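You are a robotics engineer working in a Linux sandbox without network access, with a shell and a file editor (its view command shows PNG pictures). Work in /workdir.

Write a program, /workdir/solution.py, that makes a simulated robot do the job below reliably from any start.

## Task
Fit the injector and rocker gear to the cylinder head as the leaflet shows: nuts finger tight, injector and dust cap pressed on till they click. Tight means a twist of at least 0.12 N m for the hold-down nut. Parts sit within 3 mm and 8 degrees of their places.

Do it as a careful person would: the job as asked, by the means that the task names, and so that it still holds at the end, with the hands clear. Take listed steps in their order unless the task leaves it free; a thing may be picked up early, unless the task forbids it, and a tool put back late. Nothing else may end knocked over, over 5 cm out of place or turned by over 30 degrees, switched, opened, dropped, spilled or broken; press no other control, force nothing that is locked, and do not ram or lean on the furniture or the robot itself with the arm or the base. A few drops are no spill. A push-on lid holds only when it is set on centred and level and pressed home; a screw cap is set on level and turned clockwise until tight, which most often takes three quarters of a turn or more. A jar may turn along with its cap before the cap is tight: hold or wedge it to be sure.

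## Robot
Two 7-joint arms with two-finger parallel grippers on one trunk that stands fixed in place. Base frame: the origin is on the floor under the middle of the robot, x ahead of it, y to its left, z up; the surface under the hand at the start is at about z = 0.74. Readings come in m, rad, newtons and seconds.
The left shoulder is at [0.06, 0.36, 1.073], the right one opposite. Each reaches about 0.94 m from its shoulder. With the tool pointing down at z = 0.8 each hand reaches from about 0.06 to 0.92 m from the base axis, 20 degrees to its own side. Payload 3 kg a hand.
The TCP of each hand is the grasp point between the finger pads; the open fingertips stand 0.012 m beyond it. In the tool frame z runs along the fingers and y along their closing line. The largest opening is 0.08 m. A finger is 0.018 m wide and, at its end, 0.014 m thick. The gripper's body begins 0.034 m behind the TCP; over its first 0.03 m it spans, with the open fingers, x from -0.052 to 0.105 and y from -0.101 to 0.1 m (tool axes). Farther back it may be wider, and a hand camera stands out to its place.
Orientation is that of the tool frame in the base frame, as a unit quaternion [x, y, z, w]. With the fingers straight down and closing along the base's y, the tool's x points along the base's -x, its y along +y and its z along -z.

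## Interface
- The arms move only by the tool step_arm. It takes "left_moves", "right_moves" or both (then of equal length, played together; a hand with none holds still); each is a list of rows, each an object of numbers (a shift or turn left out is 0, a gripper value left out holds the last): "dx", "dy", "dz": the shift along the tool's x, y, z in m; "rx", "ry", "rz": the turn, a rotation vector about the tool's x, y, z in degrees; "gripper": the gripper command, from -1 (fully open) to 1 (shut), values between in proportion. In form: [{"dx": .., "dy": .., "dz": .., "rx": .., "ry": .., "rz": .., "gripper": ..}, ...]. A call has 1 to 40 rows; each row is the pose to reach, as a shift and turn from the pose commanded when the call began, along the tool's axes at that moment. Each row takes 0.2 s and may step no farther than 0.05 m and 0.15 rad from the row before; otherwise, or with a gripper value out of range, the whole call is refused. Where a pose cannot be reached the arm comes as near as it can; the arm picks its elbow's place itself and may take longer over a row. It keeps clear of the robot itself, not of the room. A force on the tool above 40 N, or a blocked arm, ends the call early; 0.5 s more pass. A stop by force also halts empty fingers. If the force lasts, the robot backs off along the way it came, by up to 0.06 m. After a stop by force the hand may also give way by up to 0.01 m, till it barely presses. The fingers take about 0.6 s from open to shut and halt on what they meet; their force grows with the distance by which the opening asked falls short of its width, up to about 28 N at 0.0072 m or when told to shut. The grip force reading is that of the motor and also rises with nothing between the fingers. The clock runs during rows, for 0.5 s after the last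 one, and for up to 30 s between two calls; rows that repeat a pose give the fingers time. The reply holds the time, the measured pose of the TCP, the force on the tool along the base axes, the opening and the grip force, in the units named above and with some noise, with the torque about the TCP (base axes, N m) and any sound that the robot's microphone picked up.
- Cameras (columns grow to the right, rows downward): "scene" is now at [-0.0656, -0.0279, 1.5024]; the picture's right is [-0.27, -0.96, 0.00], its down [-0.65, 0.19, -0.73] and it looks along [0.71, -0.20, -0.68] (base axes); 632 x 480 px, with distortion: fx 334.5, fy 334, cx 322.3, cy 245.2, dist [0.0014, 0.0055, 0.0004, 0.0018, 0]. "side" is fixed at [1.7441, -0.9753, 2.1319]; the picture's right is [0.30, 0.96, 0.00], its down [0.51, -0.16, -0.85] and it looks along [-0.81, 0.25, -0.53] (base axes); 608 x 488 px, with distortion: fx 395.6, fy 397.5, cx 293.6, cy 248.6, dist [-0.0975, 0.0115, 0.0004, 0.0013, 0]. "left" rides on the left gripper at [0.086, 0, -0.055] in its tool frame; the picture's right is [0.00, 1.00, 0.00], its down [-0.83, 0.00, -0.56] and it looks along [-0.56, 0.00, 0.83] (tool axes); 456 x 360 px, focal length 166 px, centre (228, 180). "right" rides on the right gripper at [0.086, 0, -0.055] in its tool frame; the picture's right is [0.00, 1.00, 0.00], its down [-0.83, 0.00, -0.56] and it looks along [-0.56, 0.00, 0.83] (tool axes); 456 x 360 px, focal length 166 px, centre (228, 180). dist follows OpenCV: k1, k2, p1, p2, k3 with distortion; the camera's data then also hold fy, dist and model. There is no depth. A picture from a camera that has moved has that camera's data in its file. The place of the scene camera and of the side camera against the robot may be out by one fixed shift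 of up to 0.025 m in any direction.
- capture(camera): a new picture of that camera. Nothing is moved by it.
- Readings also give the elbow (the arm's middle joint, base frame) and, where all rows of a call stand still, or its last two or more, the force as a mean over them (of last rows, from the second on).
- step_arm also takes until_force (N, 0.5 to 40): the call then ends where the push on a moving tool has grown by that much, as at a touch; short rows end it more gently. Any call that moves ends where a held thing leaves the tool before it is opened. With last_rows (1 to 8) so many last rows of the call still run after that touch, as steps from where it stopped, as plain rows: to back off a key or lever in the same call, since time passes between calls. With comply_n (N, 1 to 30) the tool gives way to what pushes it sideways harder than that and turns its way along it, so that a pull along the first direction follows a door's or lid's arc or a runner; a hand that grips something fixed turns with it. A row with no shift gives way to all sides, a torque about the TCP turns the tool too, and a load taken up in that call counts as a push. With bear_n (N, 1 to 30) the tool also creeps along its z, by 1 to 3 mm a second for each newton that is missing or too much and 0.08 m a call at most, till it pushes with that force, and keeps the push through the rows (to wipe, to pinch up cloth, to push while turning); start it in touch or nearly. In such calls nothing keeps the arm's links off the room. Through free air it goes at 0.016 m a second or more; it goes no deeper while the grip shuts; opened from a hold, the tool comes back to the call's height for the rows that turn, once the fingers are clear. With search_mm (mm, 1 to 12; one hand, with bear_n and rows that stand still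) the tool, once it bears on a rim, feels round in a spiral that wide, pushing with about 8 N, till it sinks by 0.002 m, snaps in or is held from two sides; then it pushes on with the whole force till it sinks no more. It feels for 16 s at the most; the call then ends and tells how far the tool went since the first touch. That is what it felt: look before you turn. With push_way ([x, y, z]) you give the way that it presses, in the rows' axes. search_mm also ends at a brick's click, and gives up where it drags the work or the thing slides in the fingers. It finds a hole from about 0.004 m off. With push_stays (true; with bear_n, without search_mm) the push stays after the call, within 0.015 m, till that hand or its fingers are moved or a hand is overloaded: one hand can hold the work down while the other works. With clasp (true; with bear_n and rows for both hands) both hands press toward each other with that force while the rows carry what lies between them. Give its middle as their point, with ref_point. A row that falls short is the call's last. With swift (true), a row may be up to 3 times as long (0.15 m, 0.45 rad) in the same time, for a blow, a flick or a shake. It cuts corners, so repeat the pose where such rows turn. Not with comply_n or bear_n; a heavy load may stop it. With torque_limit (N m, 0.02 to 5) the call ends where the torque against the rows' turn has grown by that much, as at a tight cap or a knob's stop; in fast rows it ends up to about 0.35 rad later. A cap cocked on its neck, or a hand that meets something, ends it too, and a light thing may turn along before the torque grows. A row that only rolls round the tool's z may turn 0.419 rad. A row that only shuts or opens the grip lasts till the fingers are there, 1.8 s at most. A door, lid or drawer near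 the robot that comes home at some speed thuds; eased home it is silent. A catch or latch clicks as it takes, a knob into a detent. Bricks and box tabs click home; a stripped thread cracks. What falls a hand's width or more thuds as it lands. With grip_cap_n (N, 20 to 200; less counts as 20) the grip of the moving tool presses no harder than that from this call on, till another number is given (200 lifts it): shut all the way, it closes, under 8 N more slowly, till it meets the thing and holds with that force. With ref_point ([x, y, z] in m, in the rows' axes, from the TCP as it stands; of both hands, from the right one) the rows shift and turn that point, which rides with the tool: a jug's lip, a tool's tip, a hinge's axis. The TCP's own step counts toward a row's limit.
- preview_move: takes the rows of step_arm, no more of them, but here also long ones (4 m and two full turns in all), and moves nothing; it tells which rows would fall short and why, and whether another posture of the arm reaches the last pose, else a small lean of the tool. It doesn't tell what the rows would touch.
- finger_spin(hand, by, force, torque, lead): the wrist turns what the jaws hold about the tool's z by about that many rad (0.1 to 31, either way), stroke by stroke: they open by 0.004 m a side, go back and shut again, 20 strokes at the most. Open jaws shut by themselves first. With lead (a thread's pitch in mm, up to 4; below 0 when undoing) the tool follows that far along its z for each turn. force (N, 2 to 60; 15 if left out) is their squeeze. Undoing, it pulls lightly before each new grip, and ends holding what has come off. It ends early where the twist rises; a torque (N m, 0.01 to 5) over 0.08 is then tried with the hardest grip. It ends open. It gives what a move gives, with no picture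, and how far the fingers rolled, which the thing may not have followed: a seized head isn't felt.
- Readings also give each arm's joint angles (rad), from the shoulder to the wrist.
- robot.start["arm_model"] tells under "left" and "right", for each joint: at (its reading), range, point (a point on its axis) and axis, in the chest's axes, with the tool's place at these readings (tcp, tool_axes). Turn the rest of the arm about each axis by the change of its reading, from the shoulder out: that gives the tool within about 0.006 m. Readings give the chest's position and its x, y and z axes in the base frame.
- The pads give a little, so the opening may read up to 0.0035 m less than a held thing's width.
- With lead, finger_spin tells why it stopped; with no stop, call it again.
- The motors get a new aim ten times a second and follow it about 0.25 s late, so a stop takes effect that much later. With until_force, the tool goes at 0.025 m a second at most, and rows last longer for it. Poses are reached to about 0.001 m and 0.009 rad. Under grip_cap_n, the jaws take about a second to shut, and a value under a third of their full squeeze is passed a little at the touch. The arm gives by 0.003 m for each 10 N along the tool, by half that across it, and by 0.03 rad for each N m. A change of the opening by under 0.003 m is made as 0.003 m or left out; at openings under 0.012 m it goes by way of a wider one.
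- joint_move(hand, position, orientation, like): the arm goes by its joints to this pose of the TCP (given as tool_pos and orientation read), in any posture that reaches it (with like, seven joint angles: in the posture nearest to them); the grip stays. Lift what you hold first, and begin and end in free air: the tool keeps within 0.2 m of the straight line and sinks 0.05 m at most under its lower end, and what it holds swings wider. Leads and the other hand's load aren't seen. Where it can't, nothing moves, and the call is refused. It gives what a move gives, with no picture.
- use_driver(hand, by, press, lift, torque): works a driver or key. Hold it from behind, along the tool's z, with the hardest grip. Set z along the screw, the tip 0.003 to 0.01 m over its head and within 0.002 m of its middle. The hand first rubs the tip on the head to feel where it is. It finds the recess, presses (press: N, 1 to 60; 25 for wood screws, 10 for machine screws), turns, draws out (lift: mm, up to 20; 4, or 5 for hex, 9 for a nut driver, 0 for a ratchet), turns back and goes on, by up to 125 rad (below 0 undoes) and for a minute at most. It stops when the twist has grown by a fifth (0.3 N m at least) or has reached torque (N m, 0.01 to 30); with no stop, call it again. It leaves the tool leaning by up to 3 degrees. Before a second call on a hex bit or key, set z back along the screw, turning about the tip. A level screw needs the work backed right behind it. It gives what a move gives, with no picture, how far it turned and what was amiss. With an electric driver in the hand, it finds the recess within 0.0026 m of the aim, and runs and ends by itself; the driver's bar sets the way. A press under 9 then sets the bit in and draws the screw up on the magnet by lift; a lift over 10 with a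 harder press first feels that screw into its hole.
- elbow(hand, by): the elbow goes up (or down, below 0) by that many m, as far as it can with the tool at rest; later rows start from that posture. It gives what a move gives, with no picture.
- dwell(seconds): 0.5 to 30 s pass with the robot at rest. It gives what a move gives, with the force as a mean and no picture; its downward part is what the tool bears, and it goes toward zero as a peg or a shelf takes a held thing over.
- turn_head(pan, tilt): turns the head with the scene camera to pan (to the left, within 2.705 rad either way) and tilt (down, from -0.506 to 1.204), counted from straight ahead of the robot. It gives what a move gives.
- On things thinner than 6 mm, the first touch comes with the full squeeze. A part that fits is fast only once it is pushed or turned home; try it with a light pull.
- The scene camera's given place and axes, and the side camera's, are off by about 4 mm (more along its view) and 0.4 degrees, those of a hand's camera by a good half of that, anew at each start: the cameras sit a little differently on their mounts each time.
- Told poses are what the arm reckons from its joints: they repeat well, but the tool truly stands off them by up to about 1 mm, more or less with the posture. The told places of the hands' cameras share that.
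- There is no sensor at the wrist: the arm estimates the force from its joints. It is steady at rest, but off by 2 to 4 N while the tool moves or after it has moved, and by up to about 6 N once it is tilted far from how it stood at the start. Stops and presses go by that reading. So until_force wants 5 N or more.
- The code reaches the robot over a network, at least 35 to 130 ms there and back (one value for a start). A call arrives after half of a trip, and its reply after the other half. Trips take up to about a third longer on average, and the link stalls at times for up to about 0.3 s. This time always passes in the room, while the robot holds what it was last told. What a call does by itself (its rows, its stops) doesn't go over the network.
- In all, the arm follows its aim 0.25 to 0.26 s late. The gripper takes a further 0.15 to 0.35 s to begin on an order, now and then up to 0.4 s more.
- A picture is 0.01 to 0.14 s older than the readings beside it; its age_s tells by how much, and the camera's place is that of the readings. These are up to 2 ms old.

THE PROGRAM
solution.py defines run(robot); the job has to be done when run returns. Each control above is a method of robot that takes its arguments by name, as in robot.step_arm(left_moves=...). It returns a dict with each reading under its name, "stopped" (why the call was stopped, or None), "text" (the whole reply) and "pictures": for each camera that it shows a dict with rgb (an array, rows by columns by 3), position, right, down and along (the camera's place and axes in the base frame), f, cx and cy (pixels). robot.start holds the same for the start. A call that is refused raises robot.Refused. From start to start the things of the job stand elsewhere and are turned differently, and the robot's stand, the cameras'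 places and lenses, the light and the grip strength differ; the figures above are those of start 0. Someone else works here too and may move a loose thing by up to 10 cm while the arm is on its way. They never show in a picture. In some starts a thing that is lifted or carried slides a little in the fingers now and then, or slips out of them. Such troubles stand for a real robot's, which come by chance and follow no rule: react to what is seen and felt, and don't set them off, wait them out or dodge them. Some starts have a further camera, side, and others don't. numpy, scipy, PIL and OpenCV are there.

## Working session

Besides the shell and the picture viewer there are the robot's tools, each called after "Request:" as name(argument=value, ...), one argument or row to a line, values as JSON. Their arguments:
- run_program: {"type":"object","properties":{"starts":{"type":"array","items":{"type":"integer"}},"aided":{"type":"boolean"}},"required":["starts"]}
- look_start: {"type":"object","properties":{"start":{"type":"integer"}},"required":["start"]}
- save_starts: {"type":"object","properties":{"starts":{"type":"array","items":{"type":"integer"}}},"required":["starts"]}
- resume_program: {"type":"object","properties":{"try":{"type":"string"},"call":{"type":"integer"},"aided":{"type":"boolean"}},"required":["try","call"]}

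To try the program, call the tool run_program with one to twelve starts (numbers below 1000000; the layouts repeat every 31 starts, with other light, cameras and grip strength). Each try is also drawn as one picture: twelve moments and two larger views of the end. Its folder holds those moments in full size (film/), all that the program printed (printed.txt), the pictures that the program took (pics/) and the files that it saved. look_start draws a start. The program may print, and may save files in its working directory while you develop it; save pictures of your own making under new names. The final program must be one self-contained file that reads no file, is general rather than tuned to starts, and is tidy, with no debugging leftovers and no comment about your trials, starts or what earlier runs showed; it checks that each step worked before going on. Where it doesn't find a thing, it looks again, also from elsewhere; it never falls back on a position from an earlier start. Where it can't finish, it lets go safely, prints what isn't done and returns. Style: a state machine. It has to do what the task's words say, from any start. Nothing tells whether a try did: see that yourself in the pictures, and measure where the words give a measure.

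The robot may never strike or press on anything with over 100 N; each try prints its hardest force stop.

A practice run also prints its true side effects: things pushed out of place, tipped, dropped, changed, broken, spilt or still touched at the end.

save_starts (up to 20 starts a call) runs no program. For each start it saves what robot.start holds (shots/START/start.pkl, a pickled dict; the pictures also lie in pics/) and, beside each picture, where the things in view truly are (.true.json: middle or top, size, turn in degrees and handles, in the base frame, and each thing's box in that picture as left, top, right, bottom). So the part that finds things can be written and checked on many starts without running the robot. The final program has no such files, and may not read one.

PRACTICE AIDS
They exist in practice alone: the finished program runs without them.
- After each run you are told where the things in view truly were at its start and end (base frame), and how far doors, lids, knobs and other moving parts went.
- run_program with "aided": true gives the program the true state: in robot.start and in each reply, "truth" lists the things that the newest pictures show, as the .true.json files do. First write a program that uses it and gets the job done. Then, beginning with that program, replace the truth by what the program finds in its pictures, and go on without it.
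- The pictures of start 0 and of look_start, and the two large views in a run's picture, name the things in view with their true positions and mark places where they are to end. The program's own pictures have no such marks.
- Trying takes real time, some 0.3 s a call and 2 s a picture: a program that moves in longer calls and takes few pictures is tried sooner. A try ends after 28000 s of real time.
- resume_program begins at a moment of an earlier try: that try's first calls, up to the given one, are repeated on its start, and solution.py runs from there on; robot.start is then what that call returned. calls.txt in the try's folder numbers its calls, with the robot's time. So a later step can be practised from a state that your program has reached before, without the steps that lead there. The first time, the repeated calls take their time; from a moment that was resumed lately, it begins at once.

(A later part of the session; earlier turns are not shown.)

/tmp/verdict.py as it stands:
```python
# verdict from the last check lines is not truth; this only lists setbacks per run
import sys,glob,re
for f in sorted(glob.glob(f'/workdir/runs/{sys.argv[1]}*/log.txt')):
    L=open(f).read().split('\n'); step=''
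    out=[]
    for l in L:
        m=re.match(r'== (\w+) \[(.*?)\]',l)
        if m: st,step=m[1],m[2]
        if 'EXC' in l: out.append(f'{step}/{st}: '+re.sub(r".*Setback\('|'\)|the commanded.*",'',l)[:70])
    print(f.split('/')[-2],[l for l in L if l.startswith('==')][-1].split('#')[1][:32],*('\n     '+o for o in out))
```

Request:
run_program(
  starts=[313,314,315,316,317,318,319,320,321,322,323,324],
  aided=false,
)

```text
start 313: the program ran to its end; ended at 1447 s after 621 calls; force stops 0; side effects: none; picture: runs/035_start313/film.png
truly, at the start (base frame, m): injector clamp middle [0.758, 0.171, 0.751], turned 44.0 degrees; valve bridge middle [0.405, -0.175, 0.747], turned 20.0 degrees; long rocker arm middle [0.742, -0.166, 0.762], turned -74.0 degrees; valve bridge middle [0.674, -0.471, 0.747], turned -126.0 degrees; short rocker arm middle [0.641, -0.304, 0.763], turned -179.0 degrees; rocker pedestal middle [0.539, -0.344, 0.767], turned -176.0 degrees; new injector middle [0.697, 0.295, 0.831], turned -91.0 degrees; dust cap middle [0.55, 0.185, 0.755], turned 53.0 degrees; hold-down nut middle [0.437, 0.255, 0.747], turned 149.0 degrees; hold-down nut middle [0.742, 0.388, 0.747], turned 93.0 degrees; hold-down nut middle [0.473, 0.086, 0.747], turned -163.0 degrees; head kit board middle [0.646, 0.241, 0.788], turned -91.0 degrees; head kit board middle [0.673, -0.266, 0.749], turned -92.0 degrees
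truly, at the end (base frame, m): injector clamp middle [0.609, -0.01, 0.888], turned -90.0 degrees; valve bridge middle [0.627, 0.024, 0.9], turned -90.0 degrees; long rocker arm middle [0.69, 0.023, 0.915], turned -90.0 degrees; valve bridge middle [0.652, -0.044, 0.9], turned -90.0 degrees; short rocker arm middle [0.702, -0.044, 0.915], turned -90.0 degrees; rocker pedestal middle [0.716, -0.009, 0.883], turned -90.0 degrees; new injector middle [0.64, -0.01, 0.859], turned -120.0 degrees; dust cap middle [0.64, -0.01, 0.934], turned 38.0 degrees; hold-down nut middle [0.574, -0.01, 0.9], turned 134.0 degrees; hold-down nut middle [0.716, -0.044, 0.93], turned 132.0 degrees; hold-down nut middle [0.716, 0.024, 0.93], turned 131.0 degrees
Setback: the short rocker does not lie as it did.

start 314: the program ran to its end; ended at 1422 s after 605 calls; force stops 0; side effects: none; picture: runs/035_start314/film.png
truly, at the start (base frame, m): injector clamp middle [0.715, 0.078, 0.754], turned -145.0 degrees; valve bridge middle [0.541, -0.479, 0.747], turned -176.0 degrees; long rocker arm middle [0.738, -0.292, 0.762], turned -125.0 degrees; valve bridge middle [0.732, -0.405, 0.755], turned -47.0 degrees; short rocker arm middle [0.505, -0.322, 0.755], turned 33.0 degrees; rocker pedestal middle [0.624, -0.621, 0.761], turned 164.0 degrees; new injector middle [0.706, 0.188, 0.831], turned -76.0 degrees; dust cap middle [0.637, 0.104, 0.755], turned 105.0 degrees; hold-down nut middle [0.618, 0.22, 0.751], turned 1.0 degrees; hold-down nut middle [0.844, 0.183, 0.747], turned 105.0 degrees; hold-down nut middle [0.552, -0.082, 0.747], turned -53.0 degrees; head kit board middle [0.671, 0.122, 0.788], turned -76.0 degrees
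truly, at the end (base frame, m): injector clamp middle [0.659, -0.16, 0.888], turned -90.0 degrees; valve bridge middle [0.678, -0.126, 0.9], turned 89.0 degrees; long rocker arm middle [0.74, -0.126, 0.915], turned -90.0 degrees; valve bridge middle [0.702, -0.194, 0.9], turned -90.0 degrees; short rocker arm middle [0.752, -0.193, 0.915], turned -90.0 degrees; rocker pedestal middle [0.766, -0.159, 0.883], turned -90.0 degrees; new injector middle [0.69, -0.16, 0.859], turned -60.0 degrees; dust cap middle [0.69, -0.16, 0.934], turned 75.0 degrees; hold-down nut middle [0.624, -0.16, 0.9], turned -167.0 degrees; hold-down nut middle [0.766, -0.194, 0.93], turned -49.0 degrees; hold-down nut middle [0.766, -0.126, 0.93], turned -170.0 degrees

start 315: the program ran to its end; ended at 2653 s after 1149 calls; force stops 0; side effects: none; picture: runs/035_start315/film.png
truly, at the start (base frame, m): injector clamp middle [0.684, 0.423, 0.746], turned -157.0 degrees; valve bridge middle [0.457, -0.025, 0.747], turned 153.0 degrees; long rocker arm middle [0.747, -0.458, 0.754], turned 120.0 degrees; valve bridge middle [0.455, -0.33, 0.747], turned -57.0 degrees; short rocker arm middle [0.782, -0.132, 0.755], turned -91.0 degrees; rocker pedestal middle [0.852, -0.335, 0.761], turned 43.0 degrees; new injector middle [0.69, 0.295, 0.831], turned -90.0 degrees; dust cap middle [0.674, 0.249, 0.755], turned 144.0 degrees; hold-down nut middle [0.445, 0.084, 0.747], turned 118.0 degrees; hold-down nut middle [0.501, 0.046, 0.747], turned -67.0 degrees; hold-down nut middle [0.678, 0.122, 0.747], turned 45.0 degrees; head kit board middle [0.645, -0.275, 0.749], turned -90.0 degrees; head kit board middle [0.64, 0.24, 0.788], turned -90.0 degrees
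truly, at the end (base frame, m): injector clamp middle [0.609, -0.01, 0.888], turned -91.0 degrees; valve bridge middle [0.628, 0.024, 0.9], turned -90.0 degrees; long rocker arm middle [0.69, 0.025, 0.915], turned -90.0 degrees; valve bridge middle [0.652, -0.044, 0.9], turned -90.0 degrees; short rocker arm middle [0.702, -0.044, 0.915], turned -91.0 degrees; rocker pedestal middle [0.717, -0.01, 0.883], turned 90.0 degrees; new injector middle [0.64, -0.01, 0.859], turned -99.0 degrees; dust cap middle [0.64, -0.01, 0.934], turned 118.0 degrees; hold-down nut middle [0.574, -0.01, 0.9], turned 74.0 degrees; hold-down nut middle [0.716, 0.024, 0.93], turned -111.0 degrees; hold-down nut middle [0.716, -0.044, 0.93], turned 8.0 degrees
Setback: the right arm did not get there (it fell short).
Setback: the left arm did not get there (stopped in row 5 (left hand): the held thing left the tool; the commanded pose is now the measured one).
Setback: the left arm did not get there (stopped in row 6 (left hand): the held thing left the tool; the commanded pose is now the measured one).
Setback: the right arm did not get there (stopped in row 5 (right hand): the held thing left the tool; the commanded pose is now the measured one).
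Setback: no pedestal can be gripped where it lies.
Setback: the dust cap does not lie as it did.

start 316: the program ran to its end; ended at 1859 s after 774 calls; force stops 0; side effects: none; picture: runs/035_start316/film.png
truly, at the start (base frame, m): injector clamp middle [0.597, 0.088, 0.754], turned 3.0 degrees; valve bridge middle [0.883, -0.474, 0.747], turned -19.0 degrees; long rocker arm middle [0.684, -0.366, 0.762], turned -2.0 degrees; valve bridge middle [0.598, -0.541, 0.747], turned 88.0 degrees; short rocker arm middle [0.483, -0.273, 0.755], turned -67.0 degrees; rocker pedestal middle [0.507, -0.377, 0.761], turned 131.0 degrees; new injector middle [0.69, 0.195, 0.831], turned -90.0 degrees; dust cap middle [0.842, -0.076, 0.748], turned 164.0 degrees; hold-down nut middle [0.501, 0.173, 0.747], turned -73.0 degrees; hold-down nut middle [0.647, 0.047, 0.754], turned 28.0 degrees; head kit board middle [0.733, -0.366, 0.749], turned -91.0 degrees; head kit board middle [0.64, 0.14, 0.788], turned -90.0 degrees
truly, at the end (base frame, m): injector clamp middle [0.61, -0.11, 0.888], turned -90.0 degrees; valve bridge middle [0.652, -0.145, 0.9], turned -90.0 degrees; long rocker arm middle [0.689, -0.077, 0.915], turned -90.0 degrees; valve bridge middle [0.628, -0.076, 0.9], turned 89.0 degrees; short rocker arm middle [0.702, -0.144, 0.915], turned -90.0 degrees; rocker pedestal middle [0.716, -0.11, 0.883], turned -90.0 degrees; new injector middle [0.64, -0.11, 0.859], turned -120.0 degrees; hold-down nut middle [0.574, -0.11, 0.9], turned -105.0 degrees; hold-down nut middle [0.716, -0.144, 0.93], turned -48.0 degrees; hold-down nut middle [0.716, -0.076, 0.93], turned 9.0 degrees
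Setback: no dust cap can be gripped where it lies.
Setback: no dust cap can be gripped where it lies.
Setback: no dust cap can be gripped where it lies.
Setback: no dust cap can be gripped where it lies.
Not done: dust cap

start 317: the program ran to its end; ended at 1690 s after 758 calls; force stops 0; side effects: none; picture: runs/035_start317/film.png
truly, at the start (base frame, m): injector clamp middle [0.594, 0.046, 0.754], turned -56.0 degrees; valve bridge middle [0.636, -0.288, 0.755], turned 172.0 degrees; long rocker arm middle [0.429, -0.351, 0.754], turned -173.0 degrees; valve bridge middle [0.893, -0.403, 0.747], turned 154.0 degrees; short rocker arm middle [0.46, -0.122, 0.755], turned -49.0 degrees; rocker pedestal middle [0.816, -0.168, 0.761], turned 61.0 degrees; new injector middle [0.7, 0.179, 0.831], turned -94.0 degrees; dust cap middle [0.705, 0.275, 0.748], turned 132.0 degrees; hold-down nut middle [0.432, 0.231, 0.747], turned 16.0 degrees; hold-down nut middle [0.491, -0.015, 0.747], turned 13.0 degrees; hold-down nut middle [0.729, 0.123, 0.754], turned 34.0 degrees; head kit board middle [0.646, 0.127, 0.788], turned -94.0 degrees; leaflet middle [0.904, 0.255, 0.873], turned -101.0 degrees
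truly, at the end (base frame, m): injector clamp middle [0.609, -0.11, 0.888], turned -90.0 degrees; valve bridge middle [0.628, -0.075, 0.9], turned -91.0 degrees; long rocker arm middle [0.69, -0.075, 0.915], turned -90.0 degrees; valve bridge middle [0.652, -0.144, 0.9], turned 90.0 degrees; short rocker arm middle [0.702, -0.144, 0.915], turned -90.0 degrees; rocker pedestal middle [0.717, -0.109, 0.883], turned 90.0 degrees; new injector middle [0.64, -0.11, 0.859], turned -121.0 degrees; dust cap middle [0.64, -0.11, 0.934], turned 90.0 degrees; hold-down nut middle [0.574, -0.11, 0.9], turned 16.0 degrees; hold-down nut middle [0.716, -0.076, 0.93], turned 72.0 degrees; hold-down nut middle [0.716, -0.144, 0.93], turned 8.0 degrees
Setback: the left arm did not get there (stopped in row 11 (left hand): the held thing left the tool; the commanded pose is now the measured one).
Setback: the nut is not in the fingers.

start 318: the program ran to its end; ended at 1232 s after 540 calls; force stops 1, the hardest at 40 N; side effects: none; picture: runs/035_start318/film.png
truly, at the start (base frame, m): injector clamp middle [0.524, 0.3, 0.751], turned 72.0 degrees; valve bridge middle [0.663, -0.181, 0.755], turned -16.0 degrees; long rocker arm middle [0.48, 0.067, 0.754], turned -156.0 degrees; valve bridge middle [0.788, -0.228, 0.747], turned 35.0 degrees; short rocker arm middle [0.497, -0.278, 0.763], turned 92.0 degrees; rocker pedestal middle [0.49, -0.134, 0.768], turned 153.0 degrees; new injector middle [0.69, 0.345, 0.831], turned -90.0 degrees; dust cap middle [0.591, 0.451, 0.748], turned 35.0 degrees; hold-down nut middle [0.668, 0.435, 0.747], turned -1.0 degrees; hold-down nut middle [0.5, 0.407, 0.747], turned 139.0 degrees; hold-down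 nut middle [0.408, 0.108, 0.747], turned -43.0 degrees; head kit board middle [0.578, -0.261, 0.749], turned -105.0 degrees
truly, at the end (base frame, m): injector clamp middle [0.609, 0.04, 0.888], turned -89.0 degrees; valve bridge middle [0.628, 0.074, 0.9], turned 90.0 degrees; long rocker arm middle [0.689, 0.074, 0.915], turned -90.0 degrees; valve bridge middle [0.652, 0.007, 0.9], turned -90.0 degrees; short rocker arm middle [0.702, 0.005, 0.915], turned -90.0 degrees; rocker pedestal middle [0.716, 0.04, 0.883], turned 91.0 degrees; new injector middle [0.64, 0.04, 0.859], turned -120.0 degrees; dust cap middle [0.64, 0.04, 0.934], turned 3.0 degrees; hold-down nut middle [0.574, 0.04, 0.9], turned -98.0 degrees; hold-down nut middle [0.716, 0.006, 0.93], turned 76.0 degrees; hold-down nut middle [0.716, 0.074, 0.93], turned -43.0 degrees

start 319: the program ran to its end; ended at 1374 s after 592 calls; force stops 1, the hardest at 40 N; side effects: none; picture: runs/035_start319/film.png
truly, at the start (base frame, m): injector clamp middle [0.677, 0.092, 0.754], turned 58.0 degrees; valve bridge middle [0.47, -0.22, 0.747], turned -151.0 degrees; long rocker arm middle [0.648, -0.54, 0.754], turned 87.0 degrees; valve bridge middle [0.81, -0.215, 0.747], turned 145.0 degrees; short rocker arm middle [0.728, -0.414, 0.763], turned 6.0 degrees; rocker pedestal middle [0.479, -0.373, 0.761], turned -77.0 degrees; new injector middle [0.69, 0.195, 0.831], turned -90.0 degrees; dust cap middle [0.71, 0.296, 0.748], turned -137.0 degrees; hold-down nut middle [0.773, 0.145, 0.747], turned -126.0 degrees; hold-down nut middle [0.711, 0.25, 0.75], turned -9.0 degrees; hold-down nut middle [0.387, 0.0, 0.747], turned 92.0 degrees; head kit board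 middle [0.64, 0.14, 0.788], turned -90.0 degrees; leaflet middle [0.925, 0.136, 0.873], turned -92.0 degrees; head kit board middle [0.645, -0.375, 0.749], turned -90.0 degrees
truly, at the end (base frame, m): injector clamp middle [0.609, -0.11, 0.888], turned -90.0 degrees; valve bridge middle [0.628, -0.076, 0.9], turned 89.0 degrees; long rocker arm middle [0.69, -0.076, 0.915], turned -90.0 degrees; valve bridge middle [0.653, -0.144, 0.9], turned 90.0 degrees; short rocker arm middle [0.702, -0.144, 0.915], turned -90.0 degrees; rocker pedestal middle [0.716, -0.11, 0.883], turned -90.0 degrees; new injector middle [0.64, -0.11, 0.859], turned -120.0 degrees; dust cap middle [0.64, -0.11, 0.934], turned -168.0 degrees; hold-down nut middle [0.716, -0.076, 0.93], turned 131.0 degrees; hold-down nut middle [0.716, -0.144, 0.93], turned -51.0 degrees; hold-down nut middle [0.574, -0.11, 0.9], turned 74.0 degrees
Setback: the right arm did not get there (stopped in row 3 (right hand): the force on the tool passed its limit at 40 N (the readings are from after the stop); the commanded pose is now the measured one).

start 320: the program ran to its end; ended at 1882 s after 780 calls; force stops 0; side effects: none; picture: runs/035_start320/film.png
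truly, at the start (base frame, m): injector clamp middle [0.765, 0.218, 0.751], turned 77.0 degrees; valve bridge middle [0.525, -0.176, 0.753], turned 85.0 degrees; long rocker arm middle [0.758, -0.126, 0.755], turned -93.0 degrees; valve bridge middle [0.666, -0.205, 0.755], turned 78.0 degrees; short rocker arm middle [0.862, -0.3, 0.755], turned 59.0 degrees; rocker pedestal middle [0.376, -0.246, 0.761], turned 136.0 degrees; new injector middle [0.69, 0.295, 0.831], turned -90.0 degrees; dust cap middle [0.639, 0.141, 0.755], turned -45.0 degrees; hold-down nut middle [0.654, 0.257, 0.754], turned -78.0 degrees; hold-down nut middle [0.493, 0.164, 0.747], turned 52.0 degrees; hold-down nut middle [0.604, 0.236, 0.754], turned -175.0 degrees; head kit board middle [0.64, -0.27, 0.749], turned -89.0 degrees
truly, at the end (base frame, m): injector clamp middle [0.609, -0.01, 0.888], turned -89.0 degrees; valve bridge middle [0.628, 0.024, 0.9], turned 89.0 degrees; long rocker arm middle [0.689, 0.024, 0.915], turned -91.0 degrees; valve bridge middle [0.652, -0.044, 0.9], turned -91.0 degrees; short rocker arm middle [0.702, -0.044, 0.915], turned -90.0 degrees; rocker pedestal middle [0.716, -0.01, 0.883], turned 91.0 degrees; new injector middle [0.64, -0.01, 0.859], turned -120.0 degrees; dust cap middle [0.64, -0.01, 0.934], turned -45.0 degrees; hold-down nut middle [0.716, -0.044, 0.93], turned -111.0 degrees; hold-down nut middle [0.574, -0.01, 0.9], turned 11.0 degrees; hold-down nut middle [0.716, 0.024, 0.93], turned 82.0 degrees
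Setback: the clamp does not lie as it did.

start 321: the program ran to its end; ended at 1235 s after 603 calls; force stops 0; side effects: none; picture: runs/035_start321/film.png
truly, at the start (base frame, m): injector clamp middle [0.769, 0.405, 0.746], turned -19.0 degrees; valve bridge middle [0.607, -0.318, 0.755], turned -59.0 degrees; long rocker arm middle [0.834, -0.147, 0.759], turned 66.0 degrees; valve bridge middle [0.457, -0.129, 0.747], turned 45.0 degrees; short rocker arm middle [0.723, -0.4, 0.755], turned 89.0 degrees; rocker pedestal middle [0.507, -0.229, 0.761], turned -90.0 degrees; new injector middle [0.666, 0.356, 0.831], turned -89.0 degrees; dust cap middle [0.433, 0.295, 0.748], turned -131.0 degrees; hold-down nut middle [0.789, 0.228, 0.747], turned 29.0 degrees; hold-down nut middle [0.46, 0.096, 0.747], turned 16.0 degrees; hold-down nut middle [0.654, 0.207, 0.754], turned -114.0 degrees; head kit board middle [0.697, -0.229, 0.749], turned -98.0 degrees; head kit board middle [0.618, 0.299, 0.788], turned -89.0 degrees
truly, at the end (base frame, m): injector clamp middle [0.61, 0.04, 0.888], turned -90.0 degrees; valve bridge middle [0.627, 0.074, 0.9], turned -90.0 degrees; long rocker arm middle [0.689, 0.074, 0.915], turned -91.0 degrees; valve bridge middle [0.652, 0.006, 0.9], turned -90.0 degrees; short rocker arm middle [0.723, -0.4, 0.755], turned 89.0 degrees; rocker pedestal middle [0.716, 0.039, 0.883], turned 90.0 degrees; new injector middle [0.64, 0.04, 0.859], turned -120.0 degrees; dust cap middle [0.433, 0.295, 0.748], turned -131.0 degrees; hold-down nut middle [0.789, 0.228, 0.747], turned 29.0 degrees; hold-down nut middle [0.46, 0.096, 0.747], turned 16.0 degrees; hold-down nut middle [0.574, 0.04,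 0.9], turned -50.0 degrees; head kit board middle [0.697, -0.229, 0.749], turned -98.0 degrees
Setback: the right arm did not get there (stopped in row 3 (right hand): the held thing left the tool; the commanded pose is now the measured one).
Setback: the right arm did not get there (it fell short).
Setback: the right arm did not get there (it fell short).
Setback: the right arm did not get there (it fell short).
Setback: the right arm did not get there (it fell short).
Setback: the right arm did not get there (it fell short).
Setback: the right arm did not get there (it fell short).
Setback: the right arm did not get there (it fell short).
Setback: the right arm did not get there (it fell short).
Setback: the right arm did not get there (it fell short).
Setback: the right arm did not get there (it fell short).
Setback: the right arm did not get there (it fell short).
Setback: the right arm did not get there (it fell short).
Setback: the right arm did not get there (it fell short).
Setback: the right arm did not get there (it fell short).
Setback: the right arm did not get there (it fell short).
Setback: the right arm did not get there (it fell short).
Setback: the right arm did not get there (it fell short).
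Setback: the right arm did not get there (it fell short).
Not done: short rocker, left rocker nut, right rocker nut, dust cap

start 322: the program ran to its end; ended at 1309 s after 569 calls; force stops 0; side effects: none; picture: runs/035_start322/film.png
truly, at the start (base frame, m): injector clamp middle [0.594, 0.202, 0.746], turned -8.0 degrees; valve bridge middle [0.65, -0.382, 0.754], turned 95.0 degrees; long rocker arm middle [0.859, -0.342, 0.76], turned 49.0 degrees; valve bridge middle [0.805, -0.464, 0.755], turned -108.0 degrees; short rocker arm middle [0.554, -0.417, 0.755], turned -167.0 degrees; rocker pedestal middle [0.696, -0.491, 0.769], turned 82.0 degrees; new injector middle [0.69, 0.08, 0.831], turned -94.0 degrees; dust cap middle [0.458, -0.103, 0.748], turned -102.0 degrees; hold-down nut middle [0.593, -0.06, 0.754], turned 27.0 degrees; hold-down nut middle [0.486, -0.173, 0.747], turned -19.0 degrees; hold-down nut middle [0.739, 0.126, 0.751], turned -49.0 degrees; head kit board middle [0.636, 0.028, 0.788], turned -94.0 degrees
truly, at the end (base frame, m): injector clamp middle [0.609, -0.21, 0.888], turned -90.0 degrees; valve bridge middle [0.652, -0.244, 0.9], turned 90.0 degrees; long rocker arm middle [0.689, -0.175, 0.915], turned -90.0 degrees; valve bridge middle [0.628, -0.176, 0.9], turned -91.0 degrees; short rocker arm middle [0.702, -0.243, 0.915], turned -90.0 degrees; rocker pedestal middle [0.716, -0.209, 0.883], turned 90.0 degrees; new injector middle [0.64, -0.21, 0.859], turned -120.0 degrees; dust cap middle [0.64, -0.21, 0.934], turned -147.0 degrees; hold-down nut middle [0.716, -0.176, 0.93], turned 132.0 degrees; hold-down nut middle [0.574, -0.21, 0.9], turned 11.0 degrees; hold-down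 nut middle [0.716, -0.244, 0.93], turned -51.0 degrees

start 323: the program ran to its end; ended at 1863 s after 772 calls; force stops 0; side effects: none; picture: runs/035_start323/film.png
truly, at the start (base frame, m): injector clamp middle [0.473, 0.179, 0.746], turned 108.0 degrees; valve bridge middle [0.586, -0.572, 0.755], turned -81.0 degrees; long rocker arm middle [0.665, -0.366, 0.762], turned -79.0 degrees; valve bridge middle [0.637, -0.672, 0.747], turned 32.0 degrees; short rocker arm middle [0.821, -0.452, 0.755], turned 169.0 degrees; rocker pedestal middle [0.52, -0.451, 0.769], turned 118.0 degrees; new injector middle [0.687, 0.085, 0.831], turned -90.0 degrees; dust cap middle [0.784, -0.07, 0.748], turned -104.0 degrees; hold-down nut middle [0.499, -0.083, 0.747], turned -179.0 degrees; hold-down nut middle [0.507, -0.162, 0.747], turned -124.0 degrees; hold-down nut middle [0.776, 0.033, 0.747], turned 140.0 degrees; head kit board middle [0.637, 0.03, 0.788], turned -90.0 degrees; head kit board middle [0.626, -0.472, 0.749], turned -89.0 degrees; leaflet middle [0.935, 0.087, 0.873], turned -94.0 degrees
truly, at the end (base frame, m): injector clamp middle [0.609, -0.21, 0.888], turned -90.0 degrees; valve bridge middle [0.653, -0.244, 0.9], turned -90.0 degrees; long rocker arm middle [0.689, -0.176, 0.915], turned -90.0 degrees; valve bridge middle [0.627, -0.176, 0.9], turned 90.0 degrees; short rocker arm middle [0.702, -0.243, 0.915], turned -90.0 degrees; rocker pedestal middle [0.716, -0.21, 0.883], turned 90.0 degrees; new injector middle [0.64, -0.21, 0.859], turned -105.0 degrees; dust cap middle [0.64, -0.21, 0.934], turned -62.0 degrees; hold-down nut middle [0.574, -0.21, 0.9], turned 130.0 degrees; hold-down nut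 middle [0.716, -0.244, 0.93], turned 68.0 degrees; hold-down nut middle [0.716, -0.176, 0.93], turned 73.0 degrees
Setback: the right arm did not get there (stopped in row 8 (right hand): the held thing left the tool; the commanded pose is now the measured one).
Setback: the long rocker is not in the fingers.
Setback: the right arm did not get there (stopped in row 3 (right hand): the held thing left the tool; the commanded pose is now the measured one).
Setback: the right arm did not get there (stopped in row 11 (right hand): the held thing left the tool; the commanded pose is now the measured one).
Setback: the right arm did not get there (stopped in row 6 (right hand): the held thing left the tool; the commanded pose is now the measured one).

start 324: the program ran to its end; ended at 1797 s after 798 calls; force stops 0; side effects: none; picture: runs/035_start324/film.png
truly, at the start (base frame, m): injector clamp middle [0.397, -0.146, 0.746], turned 144.0 degrees; valve bridge middle [0.421, -0.541, 0.747], turned 177.0 degrees; long rocker arm middle [0.84, -0.434, 0.754], turned 55.0 degrees; valve bridge middle [0.886, -0.574, 0.747], turned -11.0 degrees; short rocker arm middle [0.478, -0.335, 0.755], turned 166.0 degrees; rocker pedestal middle [0.551, -0.715, 0.767], turned 41.0 degrees; new injector middle [0.697, -0.004, 0.831], turned -89.0 degrees; dust cap middle [0.686, -0.173, 0.749], turned 2.0 degrees; hold-down nut middle [0.853, -0.253, 0.747], turned -180.0 degrees; hold-down nut middle [0.516, -0.105, 0.747], turned -112.0 degrees; hold-down nut middle [0.485, -0.436, 0.747], turned 89.0 degrees; head kit board middle [0.648, -0.06, 0.788], turned -89.0 degrees; leaflet middle [0.943, -0.002, 0.873], turned -87.0 degrees
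truly, at the end (base frame, m): injector clamp middle [0.609, -0.31, 0.888], turned -89.0 degrees; valve bridge middle [0.628, -0.276, 0.9], turned 89.0 degrees; long rocker arm middle [0.69, -0.276, 0.915], turned -90.0 degrees; valve bridge middle [0.652, -0.344, 0.9], turned 90.0 degrees; short rocker arm middle [0.702, -0.344, 0.915], turned -90.0 degrees; rocker pedestal middle [0.716, -0.309, 0.883], turned 90.0 degrees; new injector middle [0.64, -0.31, 0.859], turned -120.0 degrees; dust cap middle [0.64, -0.31, 0.934], turned -33.0 degrees; hold-down nut middle [0.716, -0.344, 0.93], turned 14.0 degrees; hold-down nut middle [0.574, -0.31, 0.9], turned -171.0 degrees; hold-down nut middle [0.716, -0.276, 0.93], turned 70.0 degrees
Setback: the right arm did not get there (stopped in row 12 (right hand): the held thing left the tool; the commanded pose is now the measured one).
Setback: the dust cap does not go on.
Setback: the dust cap does not go on.
Setback: the dust cap does not go on.
```

```bash
cd /workdir && wc -l src/*.py && python3 /tmp/verdict.py 035 | cut -c1-260
```

```text
    11 src/00_head.py
   263 src/10_geometry.py
   186 src/20_parts.py
   213 src/30_vision.py
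   109 src/35_atlas.py
   166 src/37_locate.py
   240 src/40_arm.py
   284 src/50_plan.py
    94 src/55_bench.py
    89 src/57_rake.py
   517 src/60_job.py
  2172 total
035_start313 619 t=1441 cpu=186 mb=240 pic 14 
     short rocker/inspect: the short rocker does not lie as it did
035_start314 601 t=1415 cpu=173 mb=246 pic 13
035_start315 1145 t=2645 cpu=646 mb=253 pic 2 
     injector/find_parts: the right arm did not get there (it fell short) 
     injector/pick: the left arm did not get there (stopped in row 5 (left hand): the held 
     injector/pick: the left arm did not get there (stopped in row 6 (left hand): the held 
     right bridge/align: the right arm did not get there (stopped in row 5 (right hand): the he 
     pedestal/choose: no pedestal can be gripped where it lies 
     dust cap/inspect: the dust cap does not lie as it did
035_start316 770 t=1839 cpu=366 mb=328 pic 18 
     dust cap/choose: no dust cap can be gripped where it lies 
     dust cap/choose: no dust cap can be gripped where it lies 
     dust cap/choose: no dust cap can be gripped where it lies 
     dust cap/choose: no dust cap can be gripped where it lies
035_start317 755 t=1682 cpu=266 mb=251 pic 17 
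     right rocker nut/set_down: the left arm did not get there (stopped in row 11 (left hand): the hel 
     right rocker nut/pick: the nut is not in the fingers
035_start318 538 t=1227 cpu=114 mb=248 pic 11
035_start319 590 t=1368 cpu=182 mb=251 pic 12 
     left bridge/pick: the right arm did not get there (stopped in row 3 (right hand): the fo
035_start320 777 t=1875 cpu=422 mb=250 pic 18 
     clamp/inspect: the clamp does not lie as it did
035_start321 600 t=1232 cpu=277 mb=239 pic 12 
     pedestal/align: the right arm did not get there (stopped in row 3 (right hand): the he 
     short rocker/inspect: the right arm did not get there (it fell short) 
     short rocker/inspect: the right arm did not get there (it fell short) 
     short rocker/inspect: the right arm did not get there (it fell short) 
     short rocker/inspect: the right arm did not get there (it fell short) 
     short rocker/inspect: the right arm did not get there (it fell short) 
     short rocker/inspect: the right arm did not get there (it fell short) 
     short rocker/inspect: the right arm did not get there (it fell short) 
     short rocker/inspect: the right arm did not get there (it fell short) 
     short rocker/inspect: the right arm did not get there (it fell short) 
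     short rocker/inspect: the right arm did not get there (it fell short) 
     short rocker/inspect: the right arm did not get there (it fell short) 
     short rocker/inspect: the right arm did not get there (it fell short) 
     short rocker/inspect: the right arm did not get there (it fell short) 
     short rocker/inspect: the right arm did not get there (it fell short) 
     short rocker/inspect: the right arm did not get there (it fell short) 
     short rocker/finish: the right arm did not get there (it fell short) 
     short rocker/finish: the right arm did not get there (it fell short) 
     short rocker/finish: the right arm did not get there (it fell short)
035_start322 566 t=1303 cpu=160 mb=245 pic 12
035_start323 769 t=1856 cpu=417 mb=248 pic 17 
     left bridge/align: the right arm did not get there (stopped in row 8 (right hand): the he 
     long rocker/pick: the long rocker is not in the fingers 
     short rocker/pick: the right arm did not get there (stopped in row 3 (right hand): the he 
     short rocker/align: the right arm did not get there (stopped in row 11 (right hand): the h 
     right rocker nut/align: the right arm did not get there (stopped in row 6 (right hand): the he
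035_start324 795 t=1791 cpu=279 mb=256 pic 16 
     dust cap/set_down: the right arm did not get there (stopped in row 12 (right hand): the h 
     dust cap/insert: the dust cap does not go on 
     dust cap/insert: the dust cap does not go on 
     dust cap/insert: the dust cap does not go on
```

```bash
cd /workdir && cat src/40_arm.py
```

```text
# ---------------------------------------------------------------- the arms

WIDEST = 0.08
FINGERTIP = 12 * MM
THREAD_PITCH = 1.5 * MM
BODY_SKIN = np.vstack([solid.skin(6 * MM) for solid in (
    box(-20, 20, -102, 102, -50, -34), box(-31, 31, -102, 102, -110, -50), box(-52, -28, -16, 16, -85, -43),
    box(72, 107, -13, 13, -85, -46), box(25, 80, -13, 13, -100, -62))])
WRIST_SKIN = rod(100, -270, -110, corners=16).skin(15 * MM)
FOREARM_SKIN = np.vstack([solid.skin(15 * MM) for solid in (
    rod(106, -137, 55, place=ALONG_Y, corners=16), box(-45, 45, -55, 125, 0, 200))])
UPPER_ARM, FOREARM, HAND = 0.3266, 0.3928, 0.207
EASY_STRETCH, FULL_STRETCH = 0.707, 0.713


class Setback(Exception):
    """Something did not go as planned. It may name the state in which the job is to resume."""

    def __init__(self, reason, resume=None):
        super().__init__(reason)
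        self.resume = resume


@functools.lru_cache(maxsize=None)
def finger_skin(millimetres):
    return np.vstack([solid.skin(2.5 * MM) for solid in finger_solids(millimetres * MM)])


class Link:
    """The robot, with its latest readings."""

    def __init__(self, robot):
        self.robot, self.readings, self.snaps = robot, dict(robot.start), 0

    def call(self, control, **arguments):
        try:
            reply = getattr(self.robot, control)(**arguments)
        except self.robot.Refused as refusal:
            raise Setback(f"{control} was refused: {refusal}") from refusal
        self.readings.update(reply)
        self.snaps += any(sound in str(reply.get("heard")) for sound in ("snap", "click"))
        return reply


class Arm:
    """One arm with its gripper and hand camera. Its aim is the pose last commanded."""

    def __init__(self, link, name):
        self.link, self.name, self.side = link, name, 1 if name == "left" else -1
        self.shoulder = np.array(link.readings["chest position"]) + (0.06, 0.36 * self.side, 0)
        self.rest = pose((0.36, 0.52 * self.side, TABLE + 0.4)) @ DOWN
        self.aloft = pose((0.58, 0.55 * self.side, TABLE + 0.51)) @ DOWN  # the upper arm stands upright
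        self.mount = CAMERA_MOUNT.copy()
        self.camera_offsets = []
        self.head, self.clarity = None, 0.65
        self.aim = self.tool

    def reading(self, name):
        return self.link.readings[f"{self.name}_{name}"]

    @property
    def tool(self):
        return pose(self.reading("tool_pos"), Rotation.from_quat(self.reading("orientation")).as_matrix())

    @property
    def opening(self):
        return self.reading("width")

    def look(self):
        self.link.call("dwell", seconds=0.5)
        picture = self.link.call("capture", camera=self.name)["pictures"][self.name]
        view = View(picture, self.opening, self.mount, self.clarity)
        self.camera_offsets.append(view.tool[:3, 3] - self.tool[:3, 3])
        view.tool[:3, 3] -= np.median(self.camera_offsets, axis=0)
        return view

    # What the arm can reach

    def attitude(self, tool):
        """The tool's lean as a rotation vector, its heading, and that heading from the wrist's middle."""
        lean = swing(-UP, tool[:3, 2])
        outward = tool[:3, 3] - 0.2 * tool[:3, 2] - self.shoulder
        middle = np.arctan2(outward[1], outward[0]) - self.side * np.pi / 4
        roll = wrap(yaw_of(spin(*-lean) @ tool @ DOWN) - middle)
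        return lean, middle + roll, roll

    def wrist(self, tool):
        flange = tool[:3, 3] - HAND * tool[:3, 2]
        inward = self.shoulder - flange
        return flange + 0.088 * unit(inward - tool[:3, 2] * (inward @ tool[:3, 2]))

    def stretch(self, tool):
        return np.linalg.norm(self.wrist(tool) - self.shoulder)

    def eased(self, tool):
        """The tool, leant by as much as keeps the arm well short of its full stretch."""
        lean = max(self.stretch(tool) - EASY_STRETCH, 0) / HAND
        return nudged(tool, np.r_[0, 0, 0, lean * self.lifting_axis(tool)])

    def strain(self, tool):
        """Nought for an easy pose, growing toward the arm's limits and infinite beyond them."""
        lean, _, roll = self.attitude(tool)
        lean, stretch, across = np.linalg.norm(lean), self.stretch(tool), -self.side * tool[1, 3]
        if not 0.24 < stretch < FULL_STRETCH or abs(roll) > 2.6 or lean > 52 * DEG or across > 0.36:
            return np.inf
        backward = self.backward_bend(tool) if stretch < 0.5 and lean > 10 * DEG else 0
        return ((max(stretch - 0.66, 0) / 0.05) ** 2 + (roll / 2.4) ** 4 + (lean / 0.6) ** 2 + (backward / 0.25) ** 2
                + 2 * max(across, 0))

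    def forearm_axis(self, tool):
        """The direction in which the forearm rises from the wrist to the elbow."""
        line, stretch = unit(self.shoulder - self.wrist(tool)), self.stretch(tool)
        rise = 12 * DEG + np.arccos(min((stretch ** 2 + FOREARM ** 2 - UPPER_ARM ** 2) / (2 * stretch * FOREARM), 1))
        return np.cos(rise) * line + np.sin(rise) * unit(UP - line * line[2])

    def backward_bend(self, tool):
        """How far the tool points up beyond the line of the forearm, where the wrist has little range."""
        return max(np.cross(tool[:3, 2], self.forearm_axis(tool)) @ self.lifting_axis(tool), 0)

    def lifting_axis(self, tool):
        """The level axis about which the arm swings up."""
        return unit(np.cross(tool[:3, 3] - self.shoulder, UP))

    def forearm(self, tool):
        """Points on the wrist and on the forearm, which bulges to the inner side."""
        axis = self.forearm_axis(tool)
        inner = self.side * unit(np.cross(axis, tool[:3, 2]))
        link = pose(self.wrist(tool), np.c_[np.cross(inner, axis), inner, axis])
        return np.vstack([carry(tool, WRIST_SKIN), carry(link, FOREARM_SKIN)])

    def swivel(self):
        """The angle by which the elbow stands off the upright plane through shoulder and wrist."""
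        line = unit(self.wrist(self.tool) - self.shoulder)
        elbow, upward = (unit(way - line * (way @ line)) for way in (self.reading("elbow") - self.shoulder, UP))
        return np.arccos(np.clip(elbow @ upward, -1, 1))

    def is_wound_up(self):
        """Whether the upper arm has rolled over, which leaves the shoulder little range."""
        return abs(self.reading("joint angles")[2]) > np.pi / 2

    def is_wrist_over(self):
        """Whether the wrist has turned over, so that the tool can no longer point down."""
        roll, bend = self.reading("joint angles")[4:6]
        return abs(roll) > np.pi / 2 and bend < 0

    # Moving

    def unwind(self):
        """Swings up from the table and takes the usual posture again, if the joints find a way there."""
        swing_up = max(self.rest[2, 3] - self.aim[2, 3], 0) * np.r_[UP, 1.5 * self.lifting_axis(self.aim)]
        self.play(self.between(self.aim, nudged(self.aim, swing_up)))
        for place in (self.aloft, self.rest)[::-1 if self.is_wrist_over() else 1]:
            with contextlib.suppress(Setback):
                self.link.call("joint_move", hand=self.name, position=place[:3, 3].tolist(), orientation=[0, 1, 0, 0],
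                               like=[0, -0.3, 0, 2, 0, 1.3, 0])
                break
        self.aim = self.tool

    def raise_elbow(self, beyond=20 * DEG):
        if self.swivel() > beyond:
            self.link.call("elbow", hand=self.name, by=0.4)

    def between(self, start, goal, step=0.045, turn=0.13):
        """Poses from start to goal that keep the wrist's roll within its range."""
        (lean0, heading0, _), (lean1, heading1, _) = self.attitude(start), self.attitude(goal)
        angle = np.linalg.norm(lean1 - lean0) + abs(heading1 - heading0)
        count = int(max(gap(start, goal) / step, angle / turn)) + 1
        return [pose(start[:3, 3] + t * (goal[:3, 3] - start[:3, 3]), lean0 + t * (lean1 - lean0))
                @ spin(z=heading0 + t * (heading1 - heading0)) @ DOWN
                for t in np.arange(1, count + 1) / count]

    def play(self, poses, opening=None, **options):
        """Plays one row for each pose, and tells why the arm stopped early, if it did."""
        back, rows = inverse(self.aim), []
        for target in poses:
            change = back @ target
            values = np.r_[change[:3, 3], turn_of(change) / DEG].tolist()
            rows.append(dict(zip(("dx", "dy", "dz", "rx", "ry", "rz"), values)))
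            if opening is not None:
                rows[-1]["gripper"] = float(1 - 2 * np.clip(opening / WIDEST, 0, 1))
        stopped = self.link.call("step_arm", **{f"{self.name}_moves": rows}, **options)["stopped"]
        self.aim = poses[-1] if self.is_at(poses[-1], 2.5 * MM) and not stopped else self.tool
        return stopped

    def move(self, *goals, opening=None, step=0.045):
        """Moves through free air."""
        legs = zip((self.aim,) + goals, goals)
        poses = [target for start, goal in legs for target in self.between(start, goal, step)]
        for first in range(0, len(poses), 20):
            chunk = poses[first:first + 20]
            stopped = self.play(chunk, opening)
            if not stopped and len(chunk) > 4:
                self.raise_elbow()
            if not stopped and not self.is_at(chunk[-1], 2.5 * MM):
                stopped = self.play(self.between(self.aim, chunk[-1], step)[:20])
            if stopped or not self.is_at(chunk[-1], 8 * MM if chunk[-1] is poses[-1] else 25 * MM):
                raise Setback(f"the {self.name} arm did not get there ({stopped or 'it fell short'})")

    def is_at(self, goal, within):
        return is_near(self.tool, goal, within, 14 * within)

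    def settle(self, goal):
        """Moves to a goal in free air, and works off most of what the arm lags."""
        self.move(goal, step=0.02)
        for _ in range(2):
            if not self.is_at(goal, 0.55 * MM):
                lag = np.r_[self.tool[:3, 3] - self.aim[:3, 3], turn_of(self.tool @ inverse(self.aim))]
                self.aim = nudged(self.aim, 0.6 * lag)
                self.move(goal)

    def feel(self, goal, force=9):
        """Moves slowly toward the goal, until it is there or is stopped twice; tells whether it is there."""
        for _ in range(2):
            if not self.play(self.between(self.aim, goal, 5 * MM)[:40], until_force=force) \
                    or self.is_at(goal, 1.5 * MM):
                break
        return self.is_at(goal, 2.5 * MM)

    def bear(self, force, rows, **options):
        """Presses straight down with that force."""
        self.play([self.aim] * rows, bear_n=force, push_way=(-self.tool[2, :3]).tolist(), **options)
        self.aim = self.tool

    def twirl(self, angle, twist):
        """Turns a nut on by that angle. Tells how far the fingers rolled, and whether they met that twist."""
        reply = self.link.call("finger_spin", hand=self.name, by=angle, force=15, torque=twist, lead=THREAD_PITCH / MM)
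        self.aim = self.tool
        if self.reading("joint angles")[6] > 1.9:  # the wrist is at the end of its roll
            self.play([self.aim @ spin(z=-turn) for turn in np.arange(0.15, 2.7, 0.14)])
            self.raise_elbow()
        return reply.get("fingers rolled", 0), "torque asked" in str(reply["stopped"])

    def grip(self, opening):
        """Drives the fingers to that opening, lifting them a little if they jam on the way."""
        for lift in (0, 1.5 * MM):
            if not self.play([raised(self.aim, lift)], opening):
                return
        raise Setback(f"the {self.name} fingers are jammed")
```

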